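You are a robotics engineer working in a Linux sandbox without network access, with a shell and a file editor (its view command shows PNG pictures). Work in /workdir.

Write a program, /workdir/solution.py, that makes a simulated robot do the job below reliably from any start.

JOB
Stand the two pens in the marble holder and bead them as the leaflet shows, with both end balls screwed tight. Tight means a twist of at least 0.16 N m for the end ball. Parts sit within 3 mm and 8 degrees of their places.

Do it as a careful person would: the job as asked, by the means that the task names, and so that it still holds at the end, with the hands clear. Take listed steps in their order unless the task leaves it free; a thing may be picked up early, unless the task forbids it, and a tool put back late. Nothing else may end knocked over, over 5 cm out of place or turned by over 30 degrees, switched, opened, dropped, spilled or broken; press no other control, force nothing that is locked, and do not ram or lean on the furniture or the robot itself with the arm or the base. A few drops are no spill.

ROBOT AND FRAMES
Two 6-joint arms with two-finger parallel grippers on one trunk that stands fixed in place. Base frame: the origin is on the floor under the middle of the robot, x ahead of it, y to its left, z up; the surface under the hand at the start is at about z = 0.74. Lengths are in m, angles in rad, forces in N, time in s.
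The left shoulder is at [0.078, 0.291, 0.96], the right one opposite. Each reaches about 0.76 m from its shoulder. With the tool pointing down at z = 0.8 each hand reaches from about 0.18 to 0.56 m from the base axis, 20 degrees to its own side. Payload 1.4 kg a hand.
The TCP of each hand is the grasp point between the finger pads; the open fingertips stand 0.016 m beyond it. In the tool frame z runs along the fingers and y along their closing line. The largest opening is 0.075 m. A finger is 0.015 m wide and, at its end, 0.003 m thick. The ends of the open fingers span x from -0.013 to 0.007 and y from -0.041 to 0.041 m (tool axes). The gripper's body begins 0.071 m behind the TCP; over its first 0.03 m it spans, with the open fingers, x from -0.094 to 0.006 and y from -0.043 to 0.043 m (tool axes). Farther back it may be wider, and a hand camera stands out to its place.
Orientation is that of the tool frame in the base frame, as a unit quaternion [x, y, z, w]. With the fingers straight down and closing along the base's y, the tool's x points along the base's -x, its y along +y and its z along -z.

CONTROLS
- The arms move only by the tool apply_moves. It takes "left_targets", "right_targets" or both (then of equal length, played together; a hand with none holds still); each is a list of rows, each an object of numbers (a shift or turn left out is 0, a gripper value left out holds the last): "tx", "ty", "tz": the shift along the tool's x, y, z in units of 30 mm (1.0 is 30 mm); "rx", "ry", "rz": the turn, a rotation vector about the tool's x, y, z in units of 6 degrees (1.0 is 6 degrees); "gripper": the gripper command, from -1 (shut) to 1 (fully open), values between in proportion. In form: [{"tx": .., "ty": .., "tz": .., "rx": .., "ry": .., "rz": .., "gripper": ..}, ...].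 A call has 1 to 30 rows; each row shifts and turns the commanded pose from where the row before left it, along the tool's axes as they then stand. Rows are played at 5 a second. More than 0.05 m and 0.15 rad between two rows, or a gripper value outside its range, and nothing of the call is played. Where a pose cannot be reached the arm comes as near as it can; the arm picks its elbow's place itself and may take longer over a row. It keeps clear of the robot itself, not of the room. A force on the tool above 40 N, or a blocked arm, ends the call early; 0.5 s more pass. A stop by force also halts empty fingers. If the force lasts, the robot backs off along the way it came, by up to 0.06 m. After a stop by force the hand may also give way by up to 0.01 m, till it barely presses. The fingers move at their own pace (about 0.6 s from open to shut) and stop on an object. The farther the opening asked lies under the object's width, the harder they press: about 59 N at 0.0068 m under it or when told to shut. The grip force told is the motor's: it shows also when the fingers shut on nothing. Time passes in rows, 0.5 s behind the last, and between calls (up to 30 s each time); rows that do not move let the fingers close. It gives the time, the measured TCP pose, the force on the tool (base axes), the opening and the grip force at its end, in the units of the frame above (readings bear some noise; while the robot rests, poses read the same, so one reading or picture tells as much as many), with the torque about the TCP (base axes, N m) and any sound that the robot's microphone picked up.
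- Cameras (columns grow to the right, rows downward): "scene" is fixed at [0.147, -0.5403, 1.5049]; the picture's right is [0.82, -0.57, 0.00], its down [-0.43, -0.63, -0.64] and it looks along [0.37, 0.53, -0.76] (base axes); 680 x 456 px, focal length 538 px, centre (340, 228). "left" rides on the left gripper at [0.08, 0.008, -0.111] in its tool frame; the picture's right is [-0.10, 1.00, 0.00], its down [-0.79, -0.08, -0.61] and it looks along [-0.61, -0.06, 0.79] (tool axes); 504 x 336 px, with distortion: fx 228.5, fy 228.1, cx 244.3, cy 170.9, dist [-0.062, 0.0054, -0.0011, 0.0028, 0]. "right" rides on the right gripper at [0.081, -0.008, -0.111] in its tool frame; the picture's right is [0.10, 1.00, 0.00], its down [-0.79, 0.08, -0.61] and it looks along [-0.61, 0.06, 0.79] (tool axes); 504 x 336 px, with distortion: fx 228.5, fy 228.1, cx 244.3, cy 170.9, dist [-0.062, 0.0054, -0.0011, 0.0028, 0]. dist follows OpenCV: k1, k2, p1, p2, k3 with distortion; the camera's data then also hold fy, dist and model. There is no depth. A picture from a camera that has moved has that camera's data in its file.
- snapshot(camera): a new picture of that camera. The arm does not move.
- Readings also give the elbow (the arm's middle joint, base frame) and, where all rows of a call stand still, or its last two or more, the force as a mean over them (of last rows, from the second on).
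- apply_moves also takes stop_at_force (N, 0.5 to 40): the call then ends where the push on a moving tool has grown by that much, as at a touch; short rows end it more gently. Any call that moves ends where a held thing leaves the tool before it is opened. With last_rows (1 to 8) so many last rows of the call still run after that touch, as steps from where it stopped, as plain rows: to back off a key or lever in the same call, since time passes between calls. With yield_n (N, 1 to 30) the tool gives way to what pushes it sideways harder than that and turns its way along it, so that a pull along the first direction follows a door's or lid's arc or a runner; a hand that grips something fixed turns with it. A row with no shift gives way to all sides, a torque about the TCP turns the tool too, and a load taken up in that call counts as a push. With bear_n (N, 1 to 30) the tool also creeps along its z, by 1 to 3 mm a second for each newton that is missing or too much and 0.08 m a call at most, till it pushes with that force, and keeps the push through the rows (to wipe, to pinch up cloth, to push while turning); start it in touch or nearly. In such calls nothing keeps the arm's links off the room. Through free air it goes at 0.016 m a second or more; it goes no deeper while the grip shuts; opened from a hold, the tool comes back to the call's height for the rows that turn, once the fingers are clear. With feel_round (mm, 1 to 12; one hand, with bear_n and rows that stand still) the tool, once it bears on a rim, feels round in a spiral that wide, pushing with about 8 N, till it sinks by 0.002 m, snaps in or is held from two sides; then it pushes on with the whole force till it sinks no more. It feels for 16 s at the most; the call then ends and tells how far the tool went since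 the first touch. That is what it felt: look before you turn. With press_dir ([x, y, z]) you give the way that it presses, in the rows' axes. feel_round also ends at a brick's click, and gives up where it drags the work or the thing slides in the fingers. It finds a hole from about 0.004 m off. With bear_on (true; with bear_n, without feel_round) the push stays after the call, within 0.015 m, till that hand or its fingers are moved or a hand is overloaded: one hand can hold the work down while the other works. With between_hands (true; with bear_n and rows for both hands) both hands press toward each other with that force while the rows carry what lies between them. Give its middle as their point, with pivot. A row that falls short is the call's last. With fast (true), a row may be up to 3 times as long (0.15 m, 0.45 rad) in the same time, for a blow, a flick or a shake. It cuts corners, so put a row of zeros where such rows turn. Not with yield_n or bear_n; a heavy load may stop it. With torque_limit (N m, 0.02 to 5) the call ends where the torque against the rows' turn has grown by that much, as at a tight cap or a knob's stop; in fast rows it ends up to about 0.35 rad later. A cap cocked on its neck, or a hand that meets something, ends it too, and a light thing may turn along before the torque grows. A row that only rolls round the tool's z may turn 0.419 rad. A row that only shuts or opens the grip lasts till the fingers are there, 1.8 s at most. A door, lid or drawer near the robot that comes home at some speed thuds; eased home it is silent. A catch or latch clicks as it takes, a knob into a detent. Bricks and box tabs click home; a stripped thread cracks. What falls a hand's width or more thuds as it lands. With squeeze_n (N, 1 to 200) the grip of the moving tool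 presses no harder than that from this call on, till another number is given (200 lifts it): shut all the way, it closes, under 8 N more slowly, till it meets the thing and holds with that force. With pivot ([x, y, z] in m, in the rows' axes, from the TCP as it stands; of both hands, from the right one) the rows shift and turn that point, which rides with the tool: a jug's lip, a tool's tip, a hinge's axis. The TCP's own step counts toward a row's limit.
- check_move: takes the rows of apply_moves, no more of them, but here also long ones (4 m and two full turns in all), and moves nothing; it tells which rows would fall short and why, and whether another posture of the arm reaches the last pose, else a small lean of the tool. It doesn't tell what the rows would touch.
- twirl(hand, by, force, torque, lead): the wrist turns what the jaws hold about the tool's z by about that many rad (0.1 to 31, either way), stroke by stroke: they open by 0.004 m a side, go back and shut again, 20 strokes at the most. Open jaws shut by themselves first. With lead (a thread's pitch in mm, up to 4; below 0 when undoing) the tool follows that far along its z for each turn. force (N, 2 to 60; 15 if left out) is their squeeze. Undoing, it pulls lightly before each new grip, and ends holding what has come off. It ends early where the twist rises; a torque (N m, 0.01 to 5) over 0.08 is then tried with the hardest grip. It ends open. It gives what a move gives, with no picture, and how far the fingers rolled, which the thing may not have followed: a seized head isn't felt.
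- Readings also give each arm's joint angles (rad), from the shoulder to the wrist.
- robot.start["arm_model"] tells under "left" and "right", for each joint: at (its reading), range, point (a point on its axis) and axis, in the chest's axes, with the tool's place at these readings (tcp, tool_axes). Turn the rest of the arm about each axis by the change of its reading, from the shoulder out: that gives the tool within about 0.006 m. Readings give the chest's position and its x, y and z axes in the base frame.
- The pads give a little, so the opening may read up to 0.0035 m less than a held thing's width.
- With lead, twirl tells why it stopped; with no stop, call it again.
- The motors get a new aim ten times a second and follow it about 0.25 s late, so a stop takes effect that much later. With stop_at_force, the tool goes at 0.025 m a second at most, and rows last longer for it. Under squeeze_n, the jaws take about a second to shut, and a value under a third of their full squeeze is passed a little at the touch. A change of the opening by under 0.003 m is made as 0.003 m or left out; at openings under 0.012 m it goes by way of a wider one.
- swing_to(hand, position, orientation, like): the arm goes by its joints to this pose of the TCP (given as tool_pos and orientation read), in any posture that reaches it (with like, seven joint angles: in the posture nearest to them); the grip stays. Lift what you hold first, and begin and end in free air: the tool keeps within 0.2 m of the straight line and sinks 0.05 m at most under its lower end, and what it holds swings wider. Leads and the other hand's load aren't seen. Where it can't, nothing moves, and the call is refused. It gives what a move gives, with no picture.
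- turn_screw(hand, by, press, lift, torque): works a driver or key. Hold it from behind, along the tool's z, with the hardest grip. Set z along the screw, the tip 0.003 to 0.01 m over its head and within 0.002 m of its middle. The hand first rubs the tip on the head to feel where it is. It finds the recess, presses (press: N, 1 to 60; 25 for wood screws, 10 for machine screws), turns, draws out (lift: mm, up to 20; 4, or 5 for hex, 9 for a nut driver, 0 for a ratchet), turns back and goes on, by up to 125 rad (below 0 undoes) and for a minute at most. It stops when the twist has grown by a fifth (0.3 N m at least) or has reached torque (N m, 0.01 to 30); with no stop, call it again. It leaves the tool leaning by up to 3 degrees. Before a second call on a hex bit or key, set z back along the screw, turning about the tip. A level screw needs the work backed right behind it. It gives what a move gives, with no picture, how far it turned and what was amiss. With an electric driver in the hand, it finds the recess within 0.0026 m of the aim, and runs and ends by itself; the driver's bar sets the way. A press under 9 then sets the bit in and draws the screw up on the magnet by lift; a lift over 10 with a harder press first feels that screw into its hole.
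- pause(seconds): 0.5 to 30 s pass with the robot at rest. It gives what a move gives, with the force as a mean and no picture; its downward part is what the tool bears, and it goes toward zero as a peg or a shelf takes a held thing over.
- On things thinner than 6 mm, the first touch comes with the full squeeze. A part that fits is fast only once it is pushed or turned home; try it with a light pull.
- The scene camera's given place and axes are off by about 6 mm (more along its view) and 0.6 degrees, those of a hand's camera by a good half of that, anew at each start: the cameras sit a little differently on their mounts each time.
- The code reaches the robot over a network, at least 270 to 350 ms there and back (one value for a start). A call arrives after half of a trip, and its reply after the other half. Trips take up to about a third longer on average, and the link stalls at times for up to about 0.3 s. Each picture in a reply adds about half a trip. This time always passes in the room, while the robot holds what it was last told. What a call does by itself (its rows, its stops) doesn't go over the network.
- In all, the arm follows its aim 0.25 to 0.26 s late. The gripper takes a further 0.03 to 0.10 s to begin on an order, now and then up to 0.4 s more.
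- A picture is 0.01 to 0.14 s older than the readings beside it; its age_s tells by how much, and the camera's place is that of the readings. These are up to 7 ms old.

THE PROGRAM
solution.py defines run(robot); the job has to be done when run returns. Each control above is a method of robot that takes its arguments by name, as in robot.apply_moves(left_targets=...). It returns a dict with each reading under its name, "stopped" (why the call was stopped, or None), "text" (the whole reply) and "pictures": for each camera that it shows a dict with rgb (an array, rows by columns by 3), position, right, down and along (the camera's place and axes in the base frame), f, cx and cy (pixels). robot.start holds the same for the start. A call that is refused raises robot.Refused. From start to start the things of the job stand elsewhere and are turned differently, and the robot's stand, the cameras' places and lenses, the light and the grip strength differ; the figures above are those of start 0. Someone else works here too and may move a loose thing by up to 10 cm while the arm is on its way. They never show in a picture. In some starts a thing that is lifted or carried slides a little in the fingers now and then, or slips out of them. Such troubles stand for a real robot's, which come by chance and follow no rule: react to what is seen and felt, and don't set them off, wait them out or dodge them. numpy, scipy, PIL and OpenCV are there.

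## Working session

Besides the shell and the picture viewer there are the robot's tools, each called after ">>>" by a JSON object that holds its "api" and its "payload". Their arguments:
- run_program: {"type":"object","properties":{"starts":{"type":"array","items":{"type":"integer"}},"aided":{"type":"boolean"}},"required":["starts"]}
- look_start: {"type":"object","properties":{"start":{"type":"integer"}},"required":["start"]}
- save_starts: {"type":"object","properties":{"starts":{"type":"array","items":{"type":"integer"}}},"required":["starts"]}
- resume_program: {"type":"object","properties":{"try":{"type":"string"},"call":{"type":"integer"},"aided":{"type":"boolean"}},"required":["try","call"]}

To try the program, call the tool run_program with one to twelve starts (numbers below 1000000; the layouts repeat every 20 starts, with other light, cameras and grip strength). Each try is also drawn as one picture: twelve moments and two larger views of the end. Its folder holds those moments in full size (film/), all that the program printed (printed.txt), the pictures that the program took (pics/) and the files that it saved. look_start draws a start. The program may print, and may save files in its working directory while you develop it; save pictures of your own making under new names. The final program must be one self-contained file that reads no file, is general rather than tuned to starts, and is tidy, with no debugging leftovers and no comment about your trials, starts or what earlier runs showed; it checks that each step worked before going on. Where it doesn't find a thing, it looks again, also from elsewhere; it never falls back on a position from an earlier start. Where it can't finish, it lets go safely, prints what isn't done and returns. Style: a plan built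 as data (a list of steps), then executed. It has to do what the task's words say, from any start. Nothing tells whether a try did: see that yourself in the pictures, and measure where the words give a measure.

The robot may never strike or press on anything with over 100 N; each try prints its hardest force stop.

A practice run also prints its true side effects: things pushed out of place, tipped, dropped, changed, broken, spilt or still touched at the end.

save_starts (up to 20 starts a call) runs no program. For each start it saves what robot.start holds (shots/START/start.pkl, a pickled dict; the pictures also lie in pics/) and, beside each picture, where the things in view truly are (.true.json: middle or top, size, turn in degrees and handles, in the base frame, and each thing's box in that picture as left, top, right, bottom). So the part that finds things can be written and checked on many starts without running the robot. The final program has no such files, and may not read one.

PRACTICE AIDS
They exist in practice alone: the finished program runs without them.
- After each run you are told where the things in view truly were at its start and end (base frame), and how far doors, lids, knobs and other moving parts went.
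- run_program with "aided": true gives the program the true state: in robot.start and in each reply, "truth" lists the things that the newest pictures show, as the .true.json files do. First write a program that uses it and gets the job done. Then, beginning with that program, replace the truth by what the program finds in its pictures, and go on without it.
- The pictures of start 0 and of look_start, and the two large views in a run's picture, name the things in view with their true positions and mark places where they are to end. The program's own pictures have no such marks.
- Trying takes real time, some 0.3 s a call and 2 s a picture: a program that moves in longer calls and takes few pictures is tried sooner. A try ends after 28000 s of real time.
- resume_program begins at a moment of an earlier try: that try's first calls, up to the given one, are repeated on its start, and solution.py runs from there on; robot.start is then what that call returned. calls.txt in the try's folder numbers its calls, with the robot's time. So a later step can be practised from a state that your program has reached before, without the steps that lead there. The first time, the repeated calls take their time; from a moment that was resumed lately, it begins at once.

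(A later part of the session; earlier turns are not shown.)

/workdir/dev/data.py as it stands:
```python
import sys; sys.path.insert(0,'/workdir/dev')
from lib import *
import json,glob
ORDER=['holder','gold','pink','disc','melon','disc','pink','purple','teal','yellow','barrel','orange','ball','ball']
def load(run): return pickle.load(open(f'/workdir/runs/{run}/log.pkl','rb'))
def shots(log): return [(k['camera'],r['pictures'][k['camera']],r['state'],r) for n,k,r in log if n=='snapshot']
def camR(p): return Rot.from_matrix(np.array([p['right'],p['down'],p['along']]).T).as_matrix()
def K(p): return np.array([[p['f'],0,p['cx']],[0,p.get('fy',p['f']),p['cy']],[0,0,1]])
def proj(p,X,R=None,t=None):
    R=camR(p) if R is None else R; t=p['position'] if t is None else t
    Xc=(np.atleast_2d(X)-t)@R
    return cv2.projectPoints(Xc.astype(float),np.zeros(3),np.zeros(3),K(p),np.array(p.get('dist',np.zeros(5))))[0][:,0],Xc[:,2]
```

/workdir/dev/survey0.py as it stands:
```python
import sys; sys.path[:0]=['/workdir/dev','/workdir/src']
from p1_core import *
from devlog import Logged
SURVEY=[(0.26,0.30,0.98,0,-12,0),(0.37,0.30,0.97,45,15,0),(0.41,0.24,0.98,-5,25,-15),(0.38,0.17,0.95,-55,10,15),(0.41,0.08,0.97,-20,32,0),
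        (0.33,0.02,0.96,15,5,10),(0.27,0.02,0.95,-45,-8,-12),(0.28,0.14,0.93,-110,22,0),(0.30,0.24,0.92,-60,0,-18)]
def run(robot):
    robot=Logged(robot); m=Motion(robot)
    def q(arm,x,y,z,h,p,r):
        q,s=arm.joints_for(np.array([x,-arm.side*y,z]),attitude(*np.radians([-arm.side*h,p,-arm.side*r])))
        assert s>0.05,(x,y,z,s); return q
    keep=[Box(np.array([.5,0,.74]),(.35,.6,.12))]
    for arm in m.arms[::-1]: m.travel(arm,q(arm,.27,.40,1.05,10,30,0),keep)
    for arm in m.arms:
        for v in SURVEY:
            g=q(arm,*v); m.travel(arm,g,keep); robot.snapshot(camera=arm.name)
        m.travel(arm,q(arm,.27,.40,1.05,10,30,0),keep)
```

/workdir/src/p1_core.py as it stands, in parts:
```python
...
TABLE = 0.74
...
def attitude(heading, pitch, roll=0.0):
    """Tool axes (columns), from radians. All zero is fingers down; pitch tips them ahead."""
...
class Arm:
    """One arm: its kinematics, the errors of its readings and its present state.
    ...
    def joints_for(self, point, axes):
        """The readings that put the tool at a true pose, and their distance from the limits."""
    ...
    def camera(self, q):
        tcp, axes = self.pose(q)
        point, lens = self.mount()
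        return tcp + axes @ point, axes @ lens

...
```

```bash
cd /workdir; ls; ls dev src runs; cat solution.py; cat src/p1_core.py
```

```text
dev
pics
runs
shots
solution.py
src
start0
tmp
dev:
__pycache__
aik.py
cal0.py
cal_0.pkl
cal_14.pkl
cal_15.pkl
cal_7.pkl
data.py
devlog.py
fake.py
gt.py
lib.py
mont.py
probe.py
probe2.py
selfc.py
selfc2.py
showlog.py
survey0.py
sweep.py
t1.py
t2.py
t3.py
t4.py
t5.py
t6.py
t7.py
t8.py
tips.py
xb.py

runs:
002_start0
003_start0
004_start0
004_start14
004_start7
005_start0
006_start0
007_start15
008_start15
009_start15
010_start15
011_start15
012_start15
013_start15
014_start15
015_start15
016_start15
017_start15
018_start15
019_start15
020_start15
021_start15
022_start15
023_start15
024_start15
025_start14
026_start16
026_start6
027_start6

src:
p1_core.py
import sys; sys.path.insert(0,'/workdir/dev')
from survey0 import run
"""Stand two pens in the marble holder, bead them as the leaflet shows and screw on the end balls.

The arms' readings are several degrees off, so the program first surveys the table with both hand
cameras and fits the arms' errors and the places of the parts to those pictures. It then works
through PLAN. Every step looks again before it acts, checks its result and is repeated if need be.
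"""
import itertools
from dataclasses import dataclass, field

import cv2
import numpy as np
from scipy.optimize import linear_sum_assignment
from scipy.spatial.transform import Rotation

cv2.setNumThreads(1)


class Trouble(Exception):
    """A step could not be done, or did not have the effect that it should have."""


# ----------------------------------------------------------------------------------------------
# Geometry
# ----------------------------------------------------------------------------------------------

TABLE = 0.74
UP = np.array([0.0, 0.0, 1.0])


def norm(v):
    return np.linalg.norm(v, axis=-1)


def unit(v):
    return v / np.maximum(norm(v), 1e-12)[..., None]


def dot(a, b):
    return (a * b).sum(-1)


def level(angle):
    """The horizontal unit vector with this heading."""
    return np.stack([np.cos(angle), np.sin(angle), np.zeros_like(angle)], -1)


def heading_of(v):
    return np.arctan2(v[..., 1], v[..., 0])


def turn(vector):
    """Rotation matrices from rotation vectors."""
    vector = np.asarray(vector, float)
    return Rotation.from_rotvec(vector.reshape(-1, 3)).as_matrix().reshape(vector.shape + (3,))


def turn_vector(matrix):
    return Rotation.from_matrix(matrix).as_rotvec()


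def attitude(heading, pitch, roll=0.0):
    """Tool axes (columns), from radians. All zero is fingers down; pitch tips them ahead."""
    heading, pitch, roll = (np.asarray(a, float)[..., None]
                            for a in np.broadcast_arrays(heading, pitch, roll))
    ahead = level(heading[..., 0])
    left = np.cross(UP, ahead)
    side = np.cos(roll) * left + np.sin(roll) * UP
    down = np.sin(roll) * left - np.cos(roll) * UP
    z = np.cos(pitch) * down + np.sin(pitch) * ahead
    return np.stack([np.cross(side, z), side, z], -1)


def frame_along(z):
    """Some axes (columns) whose third one is z."""
    x = unit(np.cross(z, [1.0, 0.0, 0.0] if abs(z[2]) > 0.7 else UP))
    return np.stack([x, np.cross(z, x), z], -1)


def grid(*values):
    """All combinations of the given values, as one flat array for each argument."""
    return [a.ravel() for a in np.meshgrid(*values, indexing="ij")]


def degrees_from(first, last, step):
    return np.radians(np.arange(first, last + 1e-6, step))


@dataclass
class Box:
    """An obstacle: a box with rounded edges, which makes it a ball or a rod if it is thin."""
    middle: np.ndarray
    half: tuple
    axes: np.ndarray = field(default_factory=lambda: np.eye(3))
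    radius: float = 0.0

    def distance(self, points):
        beyond = np.abs((points - self.middle) @ self.axes) - self.half
        return norm(np.maximum(beyond, 0)) + np.minimum(beyond.max(-1), 0) - self.radius


# ----------------------------------------------------------------------------------------------
# Arms
# ----------------------------------------------------------------------------------------------

SHOULDER_OUT, UPPER_ARM, FOREARM, FOREARM_BEND, WRIST = 0.02, 0.26407, 0.25226, 0.24004, 0.074
TCP_FROM_WRIST = np.array([0.04403, 0.0, 0.16636])
JOINTS = [0, 1, 3, 4, 5, 6]
MID_POSTURE = np.array([0.5, 0.2, 1.8, 0.9, 1.57, 0.0])
FULLY_OPEN = 0.075
ROBOT_STAND = Box(np.array([-0.1, 0.0, 0.81]), (0.258, 0.6, 0.048))

# The hand as balls in the tool frame: x, z and radius for a finger; x, y, z and radius for the rest.
FINGER_BALLS = np.array([
    [0.003, 0.014, 0.002], [-0.005, 0.014, 0.002],
    [0.002, 0.005, 0.003], [-0.005, 0.005, 0.003], [-0.012, 0.005, 0.003],
    [0.001, -0.006, 0.004], [-0.010, -0.006, 0.004], [-0.020, -0.006, 0.004],
    [0.000, -0.018, 0.005], [-0.015, -0.018, 0.005], [-0.029, -0.018, 0.005],
    [-0.003, -0.034, 0.009], [-0.022, -0.034, 0.008], [-0.042, -0.036, 0.007],
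    [-0.008, -0.056, 0.014], [-0.035, -0.056, 0.013], [-0.060, -0.052, 0.011],
    [-0.084, -0.056, 0.010]])
PALM_BALLS = np.array(
    [[x, y, -0.086, 0.019] for x in (-0.011, -0.044, -0.077) for y in (-0.026, 0.0, 0.026)]
    + [[-0.044, 0, -0.125, 0.036], [-0.044, 0, -0.166, 0.042],
       [0.022, 0, -0.112, 0.010], [0.052, 0, -0.116, 0.012], [0.083, 0, -0.122, 0.017]])
LINK_RADIUS = 0.047

# What the readings leave out, as slices of an arm's error vector, and how large each part may be.
OFFSET, SAG, GAIN = slice(0, 6), slice(6, 12), slice(12, 18)
BASE_TURN, BASE_SHIFT, LENS_TURN, LENS_SHIFT = (slice(i, i + 3) for i in (18, 21, 24, 27))
ERROR_SPREAD = np.r_[[0.02] * 3, [0.05] * 3, [0.003] * 3, [0.015] * 3, [0.012] * 6,
                     [0.015] * 3, [0.008] * 3, [0.005] * 3, [0.003] * 3]


class Arm:
    """One arm: its kinematics, the errors of its readings and its present state.

    Joint vectors are always as read. Poses are true ones unless their name says 'read'.
    """

    def __init__(self, name, start):
        self.name = name
        self.side = 1 if name == "right" else -1
        self.base = np.array([0.06, -0.3 * self.side, 0.96])
        self.low, self.high = np.array(start["arm_model"][name]["range"])[JOINTS].T
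        self.error = np.zeros(len(ERROR_SPREAD))
        self.play = np.array([0.002, 0.003, 0.004, 0.012, 0.005, 0.004])
        self.lag = np.zeros(6)
        self.load = np.zeros((0, 4))
        self.mounts = []
        self.read(start)
        self.aim = self.q.copy()
        self.note_mount(start["pictures"][name])

    def read(self, reply):
        """Take over the readings of a reply."""
        axes = self.chain(np.array(reply[f"{self.name}_joint angles"])[JOINTS])[1]
        self.q = self.solve(np.array(reply[f"{self.name}_tool_pos"]), axes)[0]
        self.width = reply[f"{self.name}_gripper_width"]
        self.squeeze = reply[f"{self.name}_grasp_force"]
        self.force = np.array(reply[f"{self.name}_wrist_force"])
        self.torque = np.array(reply[f"{self.name}_wrist_torque"])

    def note_mount(self, picture):
        """Average where the pictures' data put the camera in the tool frame."""
        point, axes = self.chain(self.q)[:2]
        lens = np.stack([picture[key] for key in ("right", "down", "along")], -1)
        self.mounts.append(np.r_[axes.T @ (picture["position"] - point), turn_vector(axes.T @ lens)])
        mean = np.mean(self.mounts, 0)
        self.mount_read = mean[:3], turn(mean[3:])

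    def chain(self, q):
        """Forward kinematics: the TCP, the tool's axes, and each joint's point and axis."""
        q = np.asarray(q, float)
        out = level(self.side * q[..., 0])
        across = np.cross(UP, out)

        def link(angle):
            return np.sin(angle)[..., None] * out + np.cos(angle)[..., None] * UP

        tilt = q[..., 1:4].sum(-1)
        shoulder = self.base + SHOULDER_OUT * out
        elbow = shoulder + UPPER_ARM * link(q[..., 1])
        knuckle = elbow + FOREARM * link(q[..., 1] + q[..., 2] - FOREARM_BEND)
        wrist = knuckle + WRIST * link(tilt)
        swing, spin = self.side * (np.pi / 2 - q[..., 4:5]), self.side * q[..., 5:6]
        hinge = link(tilt + np.pi / 2)
        z = np.cos(swing) * link(tilt) + np.sin(swing) * across
        x = np.cos(spin) * hinge + np.sin(spin) * np.cross(z, hinge)
        axes = np.stack([x, np.cross(z, x), z], -1)
        points = np.stack([self.base + 0 * out, shoulder, elbow, knuckle, wrist, wrist], -2)
        pivots = np.stack([self.side * UP + 0 * out, across, across, across,
                           self.side * hinge, self.side * z], -2)
        return wrist + axes @ TCP_FROM_WRIST, axes, points, pivots

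    def solve(self, point, axes):
        """Inverse kinematics: the joints, and how far (rad) they stay from their limits."""
        wrist = point - axes @ TCP_FROM_WRIST - self.base
        bearing = heading_of(wrist)
        out = level(bearing)
        x, y, z = np.moveaxis(np.broadcast_to(axes, wrist.shape + (3,)), -1, 0)
        tilt = np.arctan2(dot(z, out), z[..., 2]) % (2 * np.pi)
        far = norm(wrist[..., :2]) - SHOULDER_OUT - WRIST * np.sin(tilt)
        high = wrist[..., 2] - WRIST * np.cos(tilt)
        cosine = (far**2 + high**2 - UPPER_ARM**2 - FOREARM**2) / (2 * UPPER_ARM * FOREARM)
        bend = np.arccos(np.clip(cosine, -1, 1))
        lift = np.arctan2(far, high) - np.arctan2(FOREARM * np.sin(bend),
                                                  UPPER_ARM + FOREARM * np.cos(bend))
        hinge = np.cos(tilt)[..., None] * out - np.sin(tilt)[..., None] * UP
        swing = np.arcsin(np.clip(dot(z, np.cross(UP, out)), -1, 1))
        q = np.stack([self.side * bearing, lift, bend + FOREARM_BEND,
                      tilt - lift - bend - FOREARM_BEND, np.pi / 2 - self.side * swing,
                      self.side * np.arctan2(-dot(y, hinge), dot(x, hinge))], -1)
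        slack = np.minimum(np.minimum(q - self.low, self.high - q).min(-1), bend - 0.25)
        return q, np.minimum(slack, 1.3 - np.abs(swing))

    def error_terms(self, q):
        """What the offset, the sag and the gain of each joint are multiplied by."""
        tcp, _, points, pivots = self.chain(q)
        shoulder, elbow, knuckle, wrist = (points[..., i, :] for i in (1, 2, 3, 4))
        masses = [((shoulder + elbow) / 2, 1.4, 2), ((elbow + knuckle) / 2, 1.0, 3),
                  ((knuckle + wrist) / 2, 0.45, 4), (wrist, 0.4, 5), (0.6 * wrist + 0.4 * tcp, 0.7, 6)]
        weight = sum(-9.81 * mass * (np.arange(6) < carried_by)
                     * np.cross(pivots, middle[..., None, :] - points)[..., 2]
                     for middle, mass, carried_by in masses)
        return np.stack([np.ones_like(weight), weight, q - MID_POSTURE], -2)

    def joint_error(self, q):
        return (self.error_terms(q) * self.error[:GAIN.stop].reshape(3, 6)).sum(-2)

    def true_chain(self, q):
        """Like chain, but where the arm truly is at these readings."""
        tcp, axes, points, pivots = self.chain(q + self.joint_error(q))
        skew, base = turn(self.error[BASE_TURN]), self.base + self.error[BASE_SHIFT]
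        return ((tcp - self.base) @ skew.T + base, skew @ axes,
                (points - self.base) @ skew.T + base, pivots @ skew.T)

    def pose(self, q=None):
        return self.true_chain(self.q if q is None else q)[:2]

    def joints_for(self, point, axes):
        """The readings that put the tool at a true pose, and their distance from the limits."""
        skew = turn(self.error[BASE_TURN])
        true, slack = self.solve((point - self.base - self.error[BASE_SHIFT]) @ skew + self.base,
                                 skew.T @ axes)
        q = true - self.joint_error(true - self.joint_error(true))
        room = np.minimum(np.minimum(q - self.low, self.high - q).min(-1),
                          q[..., 2] - FOREARM_BEND - 0.25)
        return q, np.minimum(room, slack + 0.1)

    def mount(self):
        """The camera's true place and axes in the tool frame."""
        point, axes = self.mount_read
        return point + self.error[LENS_SHIFT], turn(self.error[LENS_TURN]) @ axes

    def camera(self, q):
        tcp, axes = self.pose(q)
        point, lens = self.mount()
        return tcp + axes @ point, axes @ lens

    def hand_balls(self, width):
        """The hand and its load as rows of x, y, z (tool frame) and radius."""
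        x, z, radius = FINGER_BALLS.T
        fingers = [np.stack([x, sign * (width / 2 + radius), z, radius], -1) for sign in (-1, 1)]
        return np.vstack(fingers + [PALM_BALLS, self.load])

    def balls(self, chain, width):
        """Middles and radii of balls that fill the hand and the forearm, hand first."""
        tcp, axes, points, _ = chain
        hand = self.hand_balls(width)
        share = np.linspace(0, 1, 5)[:, None]
        forearm = points[..., 3:4, :] * (1 - share) + points[..., 2:3, :] * share
        middles = tcp[..., None, :] + hand[:, :3] @ np.swapaxes(axes, -1, -2)
        return np.concatenate([middles, forearm], -2), np.r_[hand[:, 3], [LINK_RADIUS] * 5]

    def self_clearance(self, q, width, other, other_q=None):
        """Room (m) to the stand, to the own upper arm and to the other arm, as the robot sees it."""
        chain = self.chain(q)
        middles, radii = self.balls(chain, width)
        room = (ROBOT_STAND.distance(middles) - radii).min(-1) - 0.005
        hand, shoulder = middles[..., :-5, :], chain[2][..., 1:2, :]
        for start, way in ((shoulder, chain[2][..., 2:3, :] - shoulder), (self.base, -0.1 * UP)):
            share = np.clip(dot(hand - start, way) / dot(way, way), 0, 1)[..., None]
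            room = np.minimum(room, (norm(hand - start - share * way) - radii[:-5]).min(-1) - 0.065)
        theirs, their_radii = other.balls(other.chain(other.q if other_q is None else other_q),
                                          other.width)
        squares = dot(middles, middles)[..., None] + dot(theirs, theirs) - 2 * middles @ theirs.T
        gaps = np.sqrt(np.maximum(squares, 0)) - radii[:, None] - their_radii
        return np.minimum(room, gaps.min((-1, -2)) - 0.008)

    def clearance(self, q, width, obstacles):
        """Room (m) to the table and the obstacles, less a margin that grows away from the tips."""
        middles, radii = self.balls(self.true_chain(q), width)
        reach = norm(self.hand_balls(0)[:, :3] - [0, 0, 0.014])
        radii = radii + np.r_[np.minimum(0.04 * reach, 0.006), [0.01] * 5]
        room = (middles[..., 2] - TABLE - radii).min(-1)
        flat, size = middles.reshape(-1, 3), np.tile(radii, room.size)
        gaps = np.full(len(flat), np.inf)
        for box in obstacles:
            extent = np.abs(box.axes) @ box.half + box.radius + 0.03
            near = np.flatnonzero(flat[:, 2] - size < box.middle[2] + extent[2])
            near = near[(np.abs(flat[near, :2] - box.middle[:2]) < extent[:2] + size[near, None]).all(-1)]
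            gaps[near] = np.minimum(gaps[near], box.distance(flat[near]) - size[near])
        return np.minimum(np.minimum(room, 0.03), gaps.reshape(middles.shape[:-1]).min(-1))


# ----------------------------------------------------------------------------------------------
# Motion
# ----------------------------------------------------------------------------------------------

ROW_KEYS = ("tx", "ty", "tz", "rx", "ry", "rz")
ROW_UNITS = np.r_[[0.03] * 3, [np.radians(6)] * 3]
FAST, STEADY, SLOW, CREEP = 1.0, 0.6, 0.25, 0.05


class Motion:
    """Drives the arms, making up for the play that friction leaves in their joints."""

    def __init__(self, robot):
        self.robot = robot
        self.arms = [Arm(name, robot.start) for name in ("left", "right")]

    def other(self, arm):
        return self.arms[arm is self.arms[0]]

    def call(self, control, **arguments):
        try:
            reply = getattr(self.robot, control)(**arguments)
        except self.robot.Refused as refusal:
            raise Trouble(f"the robot refused {control}: {refusal}") from None
        for arm in self.arms:
            arm.read(reply)
        return reply

    def rows(self, arm, path, pace):
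        """Rows that lead the joints along a path, easing out at its end."""
        path = np.vstack([arm.q, path])
        fine = np.vstack([np.linspace(a, b, int(np.abs(b - a).max() / 0.02) + 2)[:-1]
                          for a, b in zip(path, path[1:])] + [path[-1]])
        tcp, axes = arm.chain(fine)[:2]
        swing = norm(turn_vector(np.swapaxes(axes[:-1], 1, 2) @ axes[1:]))
        cost = np.max([norm(np.diff(tcp, axis=0)) / 0.036, swing / 0.115,
                       np.abs(np.diff(fine, axis=0)).max(1) / 0.15], 0) / pace
        spent = np.r_[0, np.cumsum(cost + 1e-9)]
        brake = min(0.25, 0.2 * spent[-1]) if spent[-1] > 0.3 * CREEP / pace + 0.05 else 0
        count = int(np.ceil(spent[-1] - brake))
        marks = np.r_[np.linspace(0, spent[-1] - brake, count + 1)[1:], [spent[-1]] * bool(brake)]
        rows, last = [], arm.q
        for mark in marks:
            q = np.array([np.interp(mark, spent, joint) for joint in fine.T])
            lag = np.clip(arm.lag + 6 * (q - last), -arm.play, arm.play)
            aim = arm.aim + q - last + lag - arm.lag
            (before, after), (old, new) = arm.chain([arm.aim, aim])[:2]
            step = np.r_[old.T @ (after - before), turn_vector(old.T @ new)] / ROW_UNITS
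            rows.append(dict(zip(ROW_KEYS, step.tolist())))
            arm.aim, arm.lag, last = aim, lag, q
        return rows

    def follow(self, arm, path, pace=STEADY, touch=None):
        """Move along a path of joints. With touch (N), stop at that force and tell if it did."""
        rows = self.rows(arm, path, pace)
        options = {"stop_at_force": touch} if touch else {}
        for part in np.array_split(np.arange(len(rows)), (len(rows) + 29) // 30):
            reply = self.call("apply_moves", **{f"{arm.name}_targets": [rows[i] for i in part]},
                              **options)
            short = "out of reach" in reply["text"]
            if reply["stopped"] or short:
                arm.aim, arm.lag = arm.q.copy(), np.zeros(6)
                if touch and not short:
                    return True
                raise Trouble(f"the {arm.name} arm stopped: {reply['stopped'] or 'out of reach'}")
        return False

    def line(self, arm, point, axes=None, start=None):
        """Joints along a straight line to a pose, and the least distance from the limits."""
        begin, old = arm.pose(start)
        swing = np.zeros(3) if axes is None else turn_vector(axes @ old.T)
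        count = int(max(norm(point - begin) / 0.01, norm(swing) / 0.08)) + 1
        share = np.arange(1, count + 1)[:, None] / count
        path, slack = arm.joints_for(begin + share * (point - begin), turn(share * swing) @ old)
        return path, slack.min()

    def slide(self, arm, point, axes=None, pace=SLOW, touch=None):
        """Move the tool along a straight line."""
        path, slack = self.line(arm, point, axes)
        if slack < 0:
            raise Trouble(f"the {arm.name} arm cannot reach along the line")
        return self.follow(arm, path, pace, touch)

    def settle(self, arm, point, axes, tolerance=0.0005, tries=3):
        """Nudge the tool till the readings put it at a pose."""
        for _ in range(tries):
            if norm(arm.pose()[0] - point) < tolerance:
                break
            self.slide(arm, point, axes)

    def grip(self, arm, width, squeeze=200):
        row = {"gripper": 2 * width / FULLY_OPEN - 1}
        self.call("apply_moves", **{f"{arm.name}_targets": [row]}, squeeze_n=squeeze)

    def room(self, arm, q, obstacles, width=None):
        width = arm.width if width is None else width
        return np.minimum(arm.clearance(q, width, obstacles),
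                          arm.self_clearance(q, width, self.other(arm)))

    def raised(self, arm, q, height):
        """A posture about that much above the given one, drawn in if the arm needs it."""
        point, axes = arm.pose(q)
        inward = -unit((point - arm.base) * [1, 1, 0])
        options, slack = arm.joints_for(
            point + height * UP + np.array([0, 0.03, -0.03, 0.06, 0.1])[:, None] * inward, axes)
        return options[np.argmax(slack > 0.05)] if (slack > 0.05).any() else q

    def route(self, arm, goal, obstacles):
        """A path of joints to the goal that keeps clear of everything, or None."""
        ends = self.room(arm, np.array([arm.q, goal]), obstacles)
        chance = np.random.default_rng(0)
        high = [self.raised(arm, q, rise) for rise in (0.04, 0.09, 0.15) for q in (arm.q, goal)]
        vias = itertools.chain(
            [[]], ([q] for q in high[:4]), (high[i:i + 2] for i in (0, 2, 4)),
            ([high[2 * chance.integers(3)],
              np.clip((arm.q + goal) / 2 + chance.normal([0, -0.3, 0, 0, 0, 0], 0.3),
                      arm.low + 0.3, arm.high - 0.3),
              high[2 * chance.integers(3) + 1]] for _ in range(40)))
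        for via in vias:
            stops = [arm.q] + via + [goal]
            path = np.vstack([np.linspace(a, b, int(np.abs(b - a).max() / 0.025) + 2)[1:]
                              for a, b in zip(stops, stops[1:])])
            tcp = arm.chain(np.vstack([arm.q, path]))[0]
            gone = np.cumsum(norm(np.diff(tcp, axis=0)))
            wanted = np.minimum(0.015, np.minimum(ends[0] + 0.15 * gone,
                                                  ends[1] + 0.15 * (gone[-1] - gone)) - 0.002)
            if (self.room(arm, path, obstacles) >= wanted).all():
                return path
        return None

    def travel(self, arm, goal, obstacles, pace=FAST):
        path = self.route(arm, goal, obstacles)
        if path is None:
            raise Trouble(f"the {arm.name} arm has no clear way")
        self.follow(arm, path, pace)
```

```bash
cd /workdir; cat dev/devlog.py dev/survey0.py dev/fake.py
```

```text
import pickle,os
class Logged:
    "records every call for offline replay"
    def __init__(s,robot):
        s._r=robot; s.start=robot.start; s.Refused=robot.Refused; s._f=open('log.pk','wb'); s.n=0; s.last=robot.start; s._put(('start',{},robot.start))
    def _put(s,x): pickle.dump(x,s._f); s._f.flush()
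    def __getattr__(s,name):
        def f(**k):
            s.n+=1
            try: r=getattr(s._r,name)(**k)
            except s._r.Refused as e: s._put((name,k,str(e))); raise
            s._put((name,k,r))
            if 'truth' in r: s.truth=r['truth']
            return r
        return f
def records(run):
    with open(f'/workdir/runs/{run}/log.pk','rb') as f:
        while True:
            try: yield pickle.load(f)
            except (EOFError,pickle.UnpicklingError): return
import sys; sys.path[:0]=['/workdir/dev','/workdir/src']
from p1_core import *
from devlog import Logged
SURVEY=[(0.26,0.30,0.98,0,-12,0),(0.37,0.30,0.97,45,15,0),(0.41,0.24,0.98,-5,25,-15),(0.38,0.17,0.95,-55,10,15),(0.41,0.08,0.97,-20,32,0),
        (0.33,0.02,0.96,15,5,10),(0.27,0.02,0.95,-45,-8,-12),(0.28,0.14,0.93,-110,22,0),(0.30,0.24,0.92,-60,0,-18)]
def run(robot):
    robot=Logged(robot); m=Motion(robot)
    def q(arm,x,y,z,h,p,r):
        q,s=arm.joints_for(np.array([x,-arm.side*y,z]),attitude(*np.radians([-arm.side*h,p,-arm.side*r])))
        assert s>0.05,(x,y,z,s); return q
    keep=[Box(np.array([.5,0,.74]),(.35,.6,.12))]
    for arm in m.arms[::-1]: m.travel(arm,q(arm,.27,.40,1.05,10,30,0),keep)
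    for arm in m.arms:
        for v in SURVEY:
            g=q(arm,*v); m.travel(arm,g,keep); robot.snapshot(camera=arm.name)
        m.travel(arm,q(arm,.27,.40,1.05,10,30,0),keep)
import sys; sys.path[:0]=['/workdir/dev','/workdir/src']
from p1_core import *
import pickle,survey0
st=pickle.load(open('/workdir/shots/0/start.pkl','rb'))
a=Arm('left',st); b=Arm('right',st); print(a.q,st['left_joint angles'],a.chain(a.q)[0],st['left_tool_pos'])
for x,y,z,h,p,r in survey0.SURVEY+[(.27,.40,1.05,10,30,0)]:
    R=attitude(*np.radians([h,p,r])); q,s=a.joints_for(np.array([x,y,z]),R); print(q.round(2),s.round(2),np.abs(a.chain(q)[1]-R).max()<1e-9)
from lib import ori
print(np.abs(ori(20,30,0)-attitude(*np.radians([20,30,0]))).max())
```

```bash
cd /workdir; cat > dev/fake.py <<'E'
import sys; sys.path[:0]=['/workdir/dev','/workdir/src']
from p1_core import *
import pickle,survey0
st=pickle.load(open('/workdir/shots/0/start.pkl','rb'))
a=Arm('left',st); b=Arm('right',st); print(a.low,a.high)
for x,y,z,h,p,r in survey0.SURVEY+[(.27,.40,1.05,10,30,0)]:
    R=attitude(*np.radians([h,p,r])); q,s=a.joints_for(np.array([x,y,z]),R); c,L=a.camera(q); t=(TABLE-c[2])/L[2,2]
    print(q.round(2),s.round(2),'cam',c.round(2),'look',(c+t*L[:,2]).round(2),t.round(2))
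E
sed -i 's/(0.26,0.30,0.98,0,-12,0)/(0.26,0.30,0.98,0,-15,0)/; s/(0.33,0.02,0.96,15,5,10)/(0.33,0.03,0.95,15,16,8)/' dev/survey0.py; python3 dev/fake.py; cat dev/gt.py | head -80
```

```text
[-2.58309 -1.53589  0.03491 -1.53589  0.03491 -2.05949] [3.01942 2.05949 3.05433 1.53589 3.10669 2.05949]
[-0.    0.13  1.77  1.51  1.57  0.  ] 0.03 cam [0.21 0.31 1.11] look [0.37 0.28 0.74] 0.4
[0.   0.09 1.75 1.11 1.76 0.77] 0.42 cam [0.29 0.23 1.06] look [0.6  0.5  0.74] 0.52
[0.04 0.08 1.78 0.84 1.31 0.07] 0.7 cam [0.29 0.28 1.04] look [0.91 0.1  0.74] 0.71
[ 0.52  0.18  1.77  0.93  1.73 -0.48] 0.61 cam [0.31 0.24 1.05] look [ 0.55 -0.01  0.74] 0.46
[0.59 0.21 1.69 0.7  1.7  0.21] 0.83 cam [0.29 0.13 1.02] look [ 0.99 -0.18  0.74] 0.81
[0.82 0.51 1.29 1.33 1.88 1.06] 0.2 cam [ 0.23 -0.    1.04] look [0.61 0.11 0.74] 0.5
[0.83 0.61 1.19 1.47 1.36 0.01] 0.06 cam [0.25 0.09 1.07] look [ 0.32 -0.11  0.74] 0.39
[ 0.55 -0.02  2.03  1.05  1.2  -1.35] 0.48 cam [0.33 0.25 1.  ] look [ 0.14 -0.17  0.74] 0.52
[ 0.23  0.26  1.81  1.3   1.36 -0.84] 0.23 cam [0.3  0.33 1.02] look [0.31 0.07 0.74] 0.39
[-0.51 -0.41  1.9   1.15  1.41 -0.29] 0.39 cam [0.14 0.39 1.11] look [1.03 0.48 0.74] 0.97
"""offline: true camera poses from truth + coloured blobs"""
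from data import *
from scipy.optimize import least_squares
from scipy import ndimage as ndi
def gripmask(S,h):
    ims=np.array([p['rgb'].max(2) for c,p,st,r in S if c==h and st[h+'_gripper_width']>0.07]).astype(float)
    m=(np.percentile(ims,85,axis=0)<120)
    m=ndi.binary_closing(m,iterations=4); m[-8:,120:380]=True
    l,n=ndi.label(m); m=l==l[-10,250]
    return ndi.binary_dilation(ndi.binary_fill_holes(m),iterations=2)
def chroma(rgb):
    f=np.log(rgb.astype(np.float32)+10)
    return np.dstack([f[...,0]-f[...,1],f[...,2]-f[...,1],f[...,1]])
DIRS={'pink':(0.6,0.8,0),'melon':(-1,0,0),'teal':(-0.8,0.3,0),'yellow':(0,-0.7,0),'orange':(0.5,-0.4,0),'blue':(-0.4,0.5,0),'red':(0.7,0,0),'disc':(0,0,0.6),'barrel':(0.5,-0.4,-0.1),'ball':(0.1,-0.7,0)}
RAD={'pink':.0087,'melon':.0092,'teal':.0087,'yellow':.0092,'orange':.0092,'blue':.0087,'red':.0092,'disc':.0075,'barrel':.0082,'ball':.0078}
def things(log):
    T={}
    for n,k,r in log:
        for i,t in enumerate(r.get('truth',[])):
            if i<14: nm=ORDER[i]
            elif t['name']=='spare bead' and t['size'][2]>0.012: nm='red' if t['size'][0]>0.019 else 'blue'
            else: continue
            T.setdefault((nm,i if i<14 else 0),np.array(t['centre']))
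    return [(k[0],v) for k,v in T.items() if k[0] in RAD]
def patch(p,F,X,R,t,rad,half,n):
    d=X-t; d/=np.linalg.norm(d); a=np.cross(d,[0,0,1.]); a/=np.linalg.norm(a); b=np.cross(d,a)
    g=np.linspace(-half,half,n)*rad
    P=X+g[None,:,None]*a+g[:,None,None]*b
    uv,z=proj(p,P.reshape(-1,3),R,t)
    uv=uv.reshape(n,n,2).astype(np.float32)
    return [cv2.remap(f,uv[...,0],uv[...,1],cv2.INTER_LINEAR,borderValue=0) for f in F],uv
g=np.hypot(*np.mgrid[-12:13,-12:13])/8
KIN=np.clip((1-g)*8+.5,0,1)*(g>0.4); KIN/=KIN.sum(); KOUT=np.clip((g-1)*8+.5,0,1)*np.clip((1.45-g)*8+.5,0,1); KOUT/=KOUT.sum()
def find(p,C,valid,nm,X,R,t,search):
    uv,z=proj(p,X,R,t)
    if z[0]<0.03 or np.linalg.norm((X-t)@R)/z[0]>2 or not(-20<uv[0,0]<524 and -20<uv[0,1]<356): return None
    s=int(np.ceil(search*np.linalg.norm(X-t)/RAD[nm]*8))+1; n=2*(s+12)+1
    (c,v),uv=patch(p,[C,valid],X,R,t,RAD[nm],(s+12)/8,n)
    f=c@np.array(DIRS[nm],np.float32)
    sc=cv2.filter2D(f,-1,KIN-KOUT)[12:-12,12:-12]; ok=cv2.filter2D(v,-1,(KIN+KOUT)/2)[12:-12,12:-12]>0.97
    i,j=np.unravel_index(np.argmax(np.where(ok,sc,-9)),sc.shape)
    if not ok[i,j] or sc[i,j]<0.1 or min(i,j)==0 or max(i,j)==2*s or sc[i,j]<sc[i-1:i+2,j-1:j+2].max(): return None
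    di=0.5*(sc[i-1,j]-sc[i+1,j])/(sc[i-1,j]-2*sc[i,j]+sc[i+1,j]); dj=0.5*(sc[i,j-1]-sc[i,j+1])/(sc[i,j-1]-2*sc[i,j]+sc[i,j+1])
    return np.array([ndi.map_coordinates(uv[...,k],[[i+12+di],[j+12+dj]],order=1)[0] for k in(0,1)])
def solve(p,mask,T):
    C=chroma(p['rgb']); valid=(~mask).astype(np.float32); R0=camR(p); t0=p['position']; x=np.zeros(6)
    for search,fs in[(0.11,4),(0.04,1),(0.015,0.5)]:
        R=rv(x[:3])@R0; t=t0+x[3:]
        O=[(nm,X,find(p,C,valid,nm,X,R,t,search)) for nm,X in T if search<0.1 or nm not in('disc','barrel','ball')]
        O=[o for o in O if o[2] is not None]
        if len(O)<3: return None
        XX=np.array([o[1] for o in O]); U=np.array([o[2] for o in O])
        def res(x): return np.r_[(proj(p,XX,rv(x[:3])@R0,t0+x[3:])[0]-U).ravel(),x[:3]/0.06*.3,x[3:]/0.015*.3]
        s=least_squares(res,x,loss='cauchy',f_scale=fs,x_scale=0.01); x=s.x
    e=np.linalg.norm(s.fun[:-6].reshape(-1,2),axis=1)
    return x,[o for o,ee in zip(O,e) if ee<1.5],e,np.sqrt(np.diag(np.linalg.inv(s.jac.T@s.jac)))*0.4
if __name__=='__main__':
    for run in sys.argv[1:]:
        log=load(run); S=shots(log); T=things(log); out=[]
        for h in('right','left'):
            m=gripmask(S,h)
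            for i,(c,p,st,r) in enumerate(S):
                if c!=h: continue
                s=solve(p,m,T)
                if s is None or len(s[1])<3: continue
                x,O,e,sd=s; out.append((h,i,x,O,sd))
                if len(O)>=5: print(run,h[0],i,np.round(np.array(st[h+'_joint angles'])[J],2),len(O),'rot',np.round(np.degrees(x[:3]),1),'t',np.round(x[3:]*1e3,1),'e%.2f'%np.median(e),'sd%.1f'%(sd[3:].max()*1e3))
        pickle.dump(out,open(f'/workdir/runs/{run}/gt.pkl','wb'))
```

```bash
cd /workdir; sed -i 's/(0.26,0.30,0.98,0,-15,0)/(0.26,0.30,0.97,0,-7,0)/; s/(0.27,0.02,0.95,-45,-8,-12)/(0.27,0.03,0.94,-45,-3,-12)/' dev/survey0.py; python3 dev/fake.py | cut -c1-45; ls runs/014_start15 runs/018_start15 runs/023_start15/pics runs/024_start15/pics; cat dev/data.py dev/mont.py
```

```text
[-2.58309 -1.53589  0.03491 -1.53589  0.03491
[-0.    0.01  1.89  1.37  1.57  0.  ] 0.17 ca
[0.   0.09 1.75 1.11 1.76 0.77] 0.42 cam [0.2
[0.04 0.08 1.78 0.84 1.31 0.07] 0.7 cam [0.29
[ 0.52  0.18  1.77  0.93  1.73 -0.48] 0.61 ca
[0.59 0.21 1.69 0.7  1.7  0.21] 0.83 cam [0.2
[0.82 0.51 1.29 1.33 1.88 1.06] 0.2 cam [ 0.2
[0.81 0.49 1.4  1.3  1.36 0.01] 0.23 cam [0.2
[ 0.55 -0.02  2.03  1.05  1.2  -1.35] 0.48 ca
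[ 0.23  0.26  1.81  1.3   1.36 -0.84] 0.23 ca
[-0.51 -0.41  1.9   1.15  1.41 -0.29] 0.39 ca
runs/014_start15:
calls.txt
film
film.png
log.pkl
pics
printed.txt
solution.py

runs/018_start15:
calls.txt
film
film.png
log.pkl
pics
printed.txt
solution.py

runs/023_start15/pics:
085_left.json
085_left.png
087_left.json
087_left.png
089_left.json
089_left.png
096_left.json
096_left.png
099_right.json
099_right.png

runs/024_start15/pics:
100_right.json
100_right.png
104_right.json
104_right.png
106_right.json
106_right.png
111_right.json
111_right.png
113_right.json
113_right.png
118_right.json
118_right.png
120_right.json
120_right.png
125_right.json
125_right.png
127_right.json
127_right.png
131_right.json
131_right.png
134_right.json
134_right.png
138_right.json
138_right.png
140_right.json
140_right.png
145_right.json
145_right.png
147_right.json
147_right.png
151_right.json
151_right.png
154_right.json
154_right.png
158_right.json
158_right.png
160_right.json
160_right.png
import sys; sys.path.insert(0,'/workdir/dev')
from lib import *
import json,glob
ORDER=['holder','gold','pink','disc','melon','disc','pink','purple','teal','yellow','barrel','orange','ball','ball']
def load(run): return pickle.load(open(f'/workdir/runs/{run}/log.pkl','rb'))
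def shots(log): return [(k['camera'],r['pictures'][k['camera']],r['state'],r) for n,k,r in log if n=='snapshot']
def camR(p): return Rot.from_matrix(np.array([p['right'],p['down'],p['along']]).T).as_matrix()
def K(p): return np.array([[p['f'],0,p['cx']],[0,p.get('fy',p['f']),p['cy']],[0,0,1]])
def proj(p,X,R=None,t=None):
    R=camR(p) if R is None else R; t=p['position'] if t is None else t
    Xc=(np.atleast_2d(X)-t)@R
    return cv2.projectPoints(Xc.astype(float),np.zeros(3),np.zeros(3),K(p),np.array(p.get('dist',np.zeros(5))))[0][:,0],Xc[:,2]
import sys,cv2,numpy as np,glob,os
def mont(ims,cols,out,scale=1,labels=None):
    ims=[cv2.resize(i,None,fx=scale,fy=scale,interpolation=cv2.INTER_CUBIC) if scale!=1 else i.copy() for i in ims]
    H=max(i.shape[0] for i in ims);W=max(i.shape[1] for i in ims)
    rows=(len(ims)+cols-1)//cols
    M=np.zeros((rows*H,cols*W,3),np.uint8)
    for k,i in enumerate(ims):
        if labels: cv2.putText(i,str(labels[k]),(3,13),0,0.45,(0,255,0),1)
        M[k//cols*H:k//cols*H+i.shape[0],k%cols*W:k%cols*W+i.shape[1]]=i
    cv2.imwrite(out,M)
if __name__=='__main__':
    fs=sys.argv[4:]
    mont([cv2.imread(f) for f in fs],int(sys.argv[2]),sys.argv[1],float(sys.argv[3]),[os.path.basename(f) for f in fs])
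```

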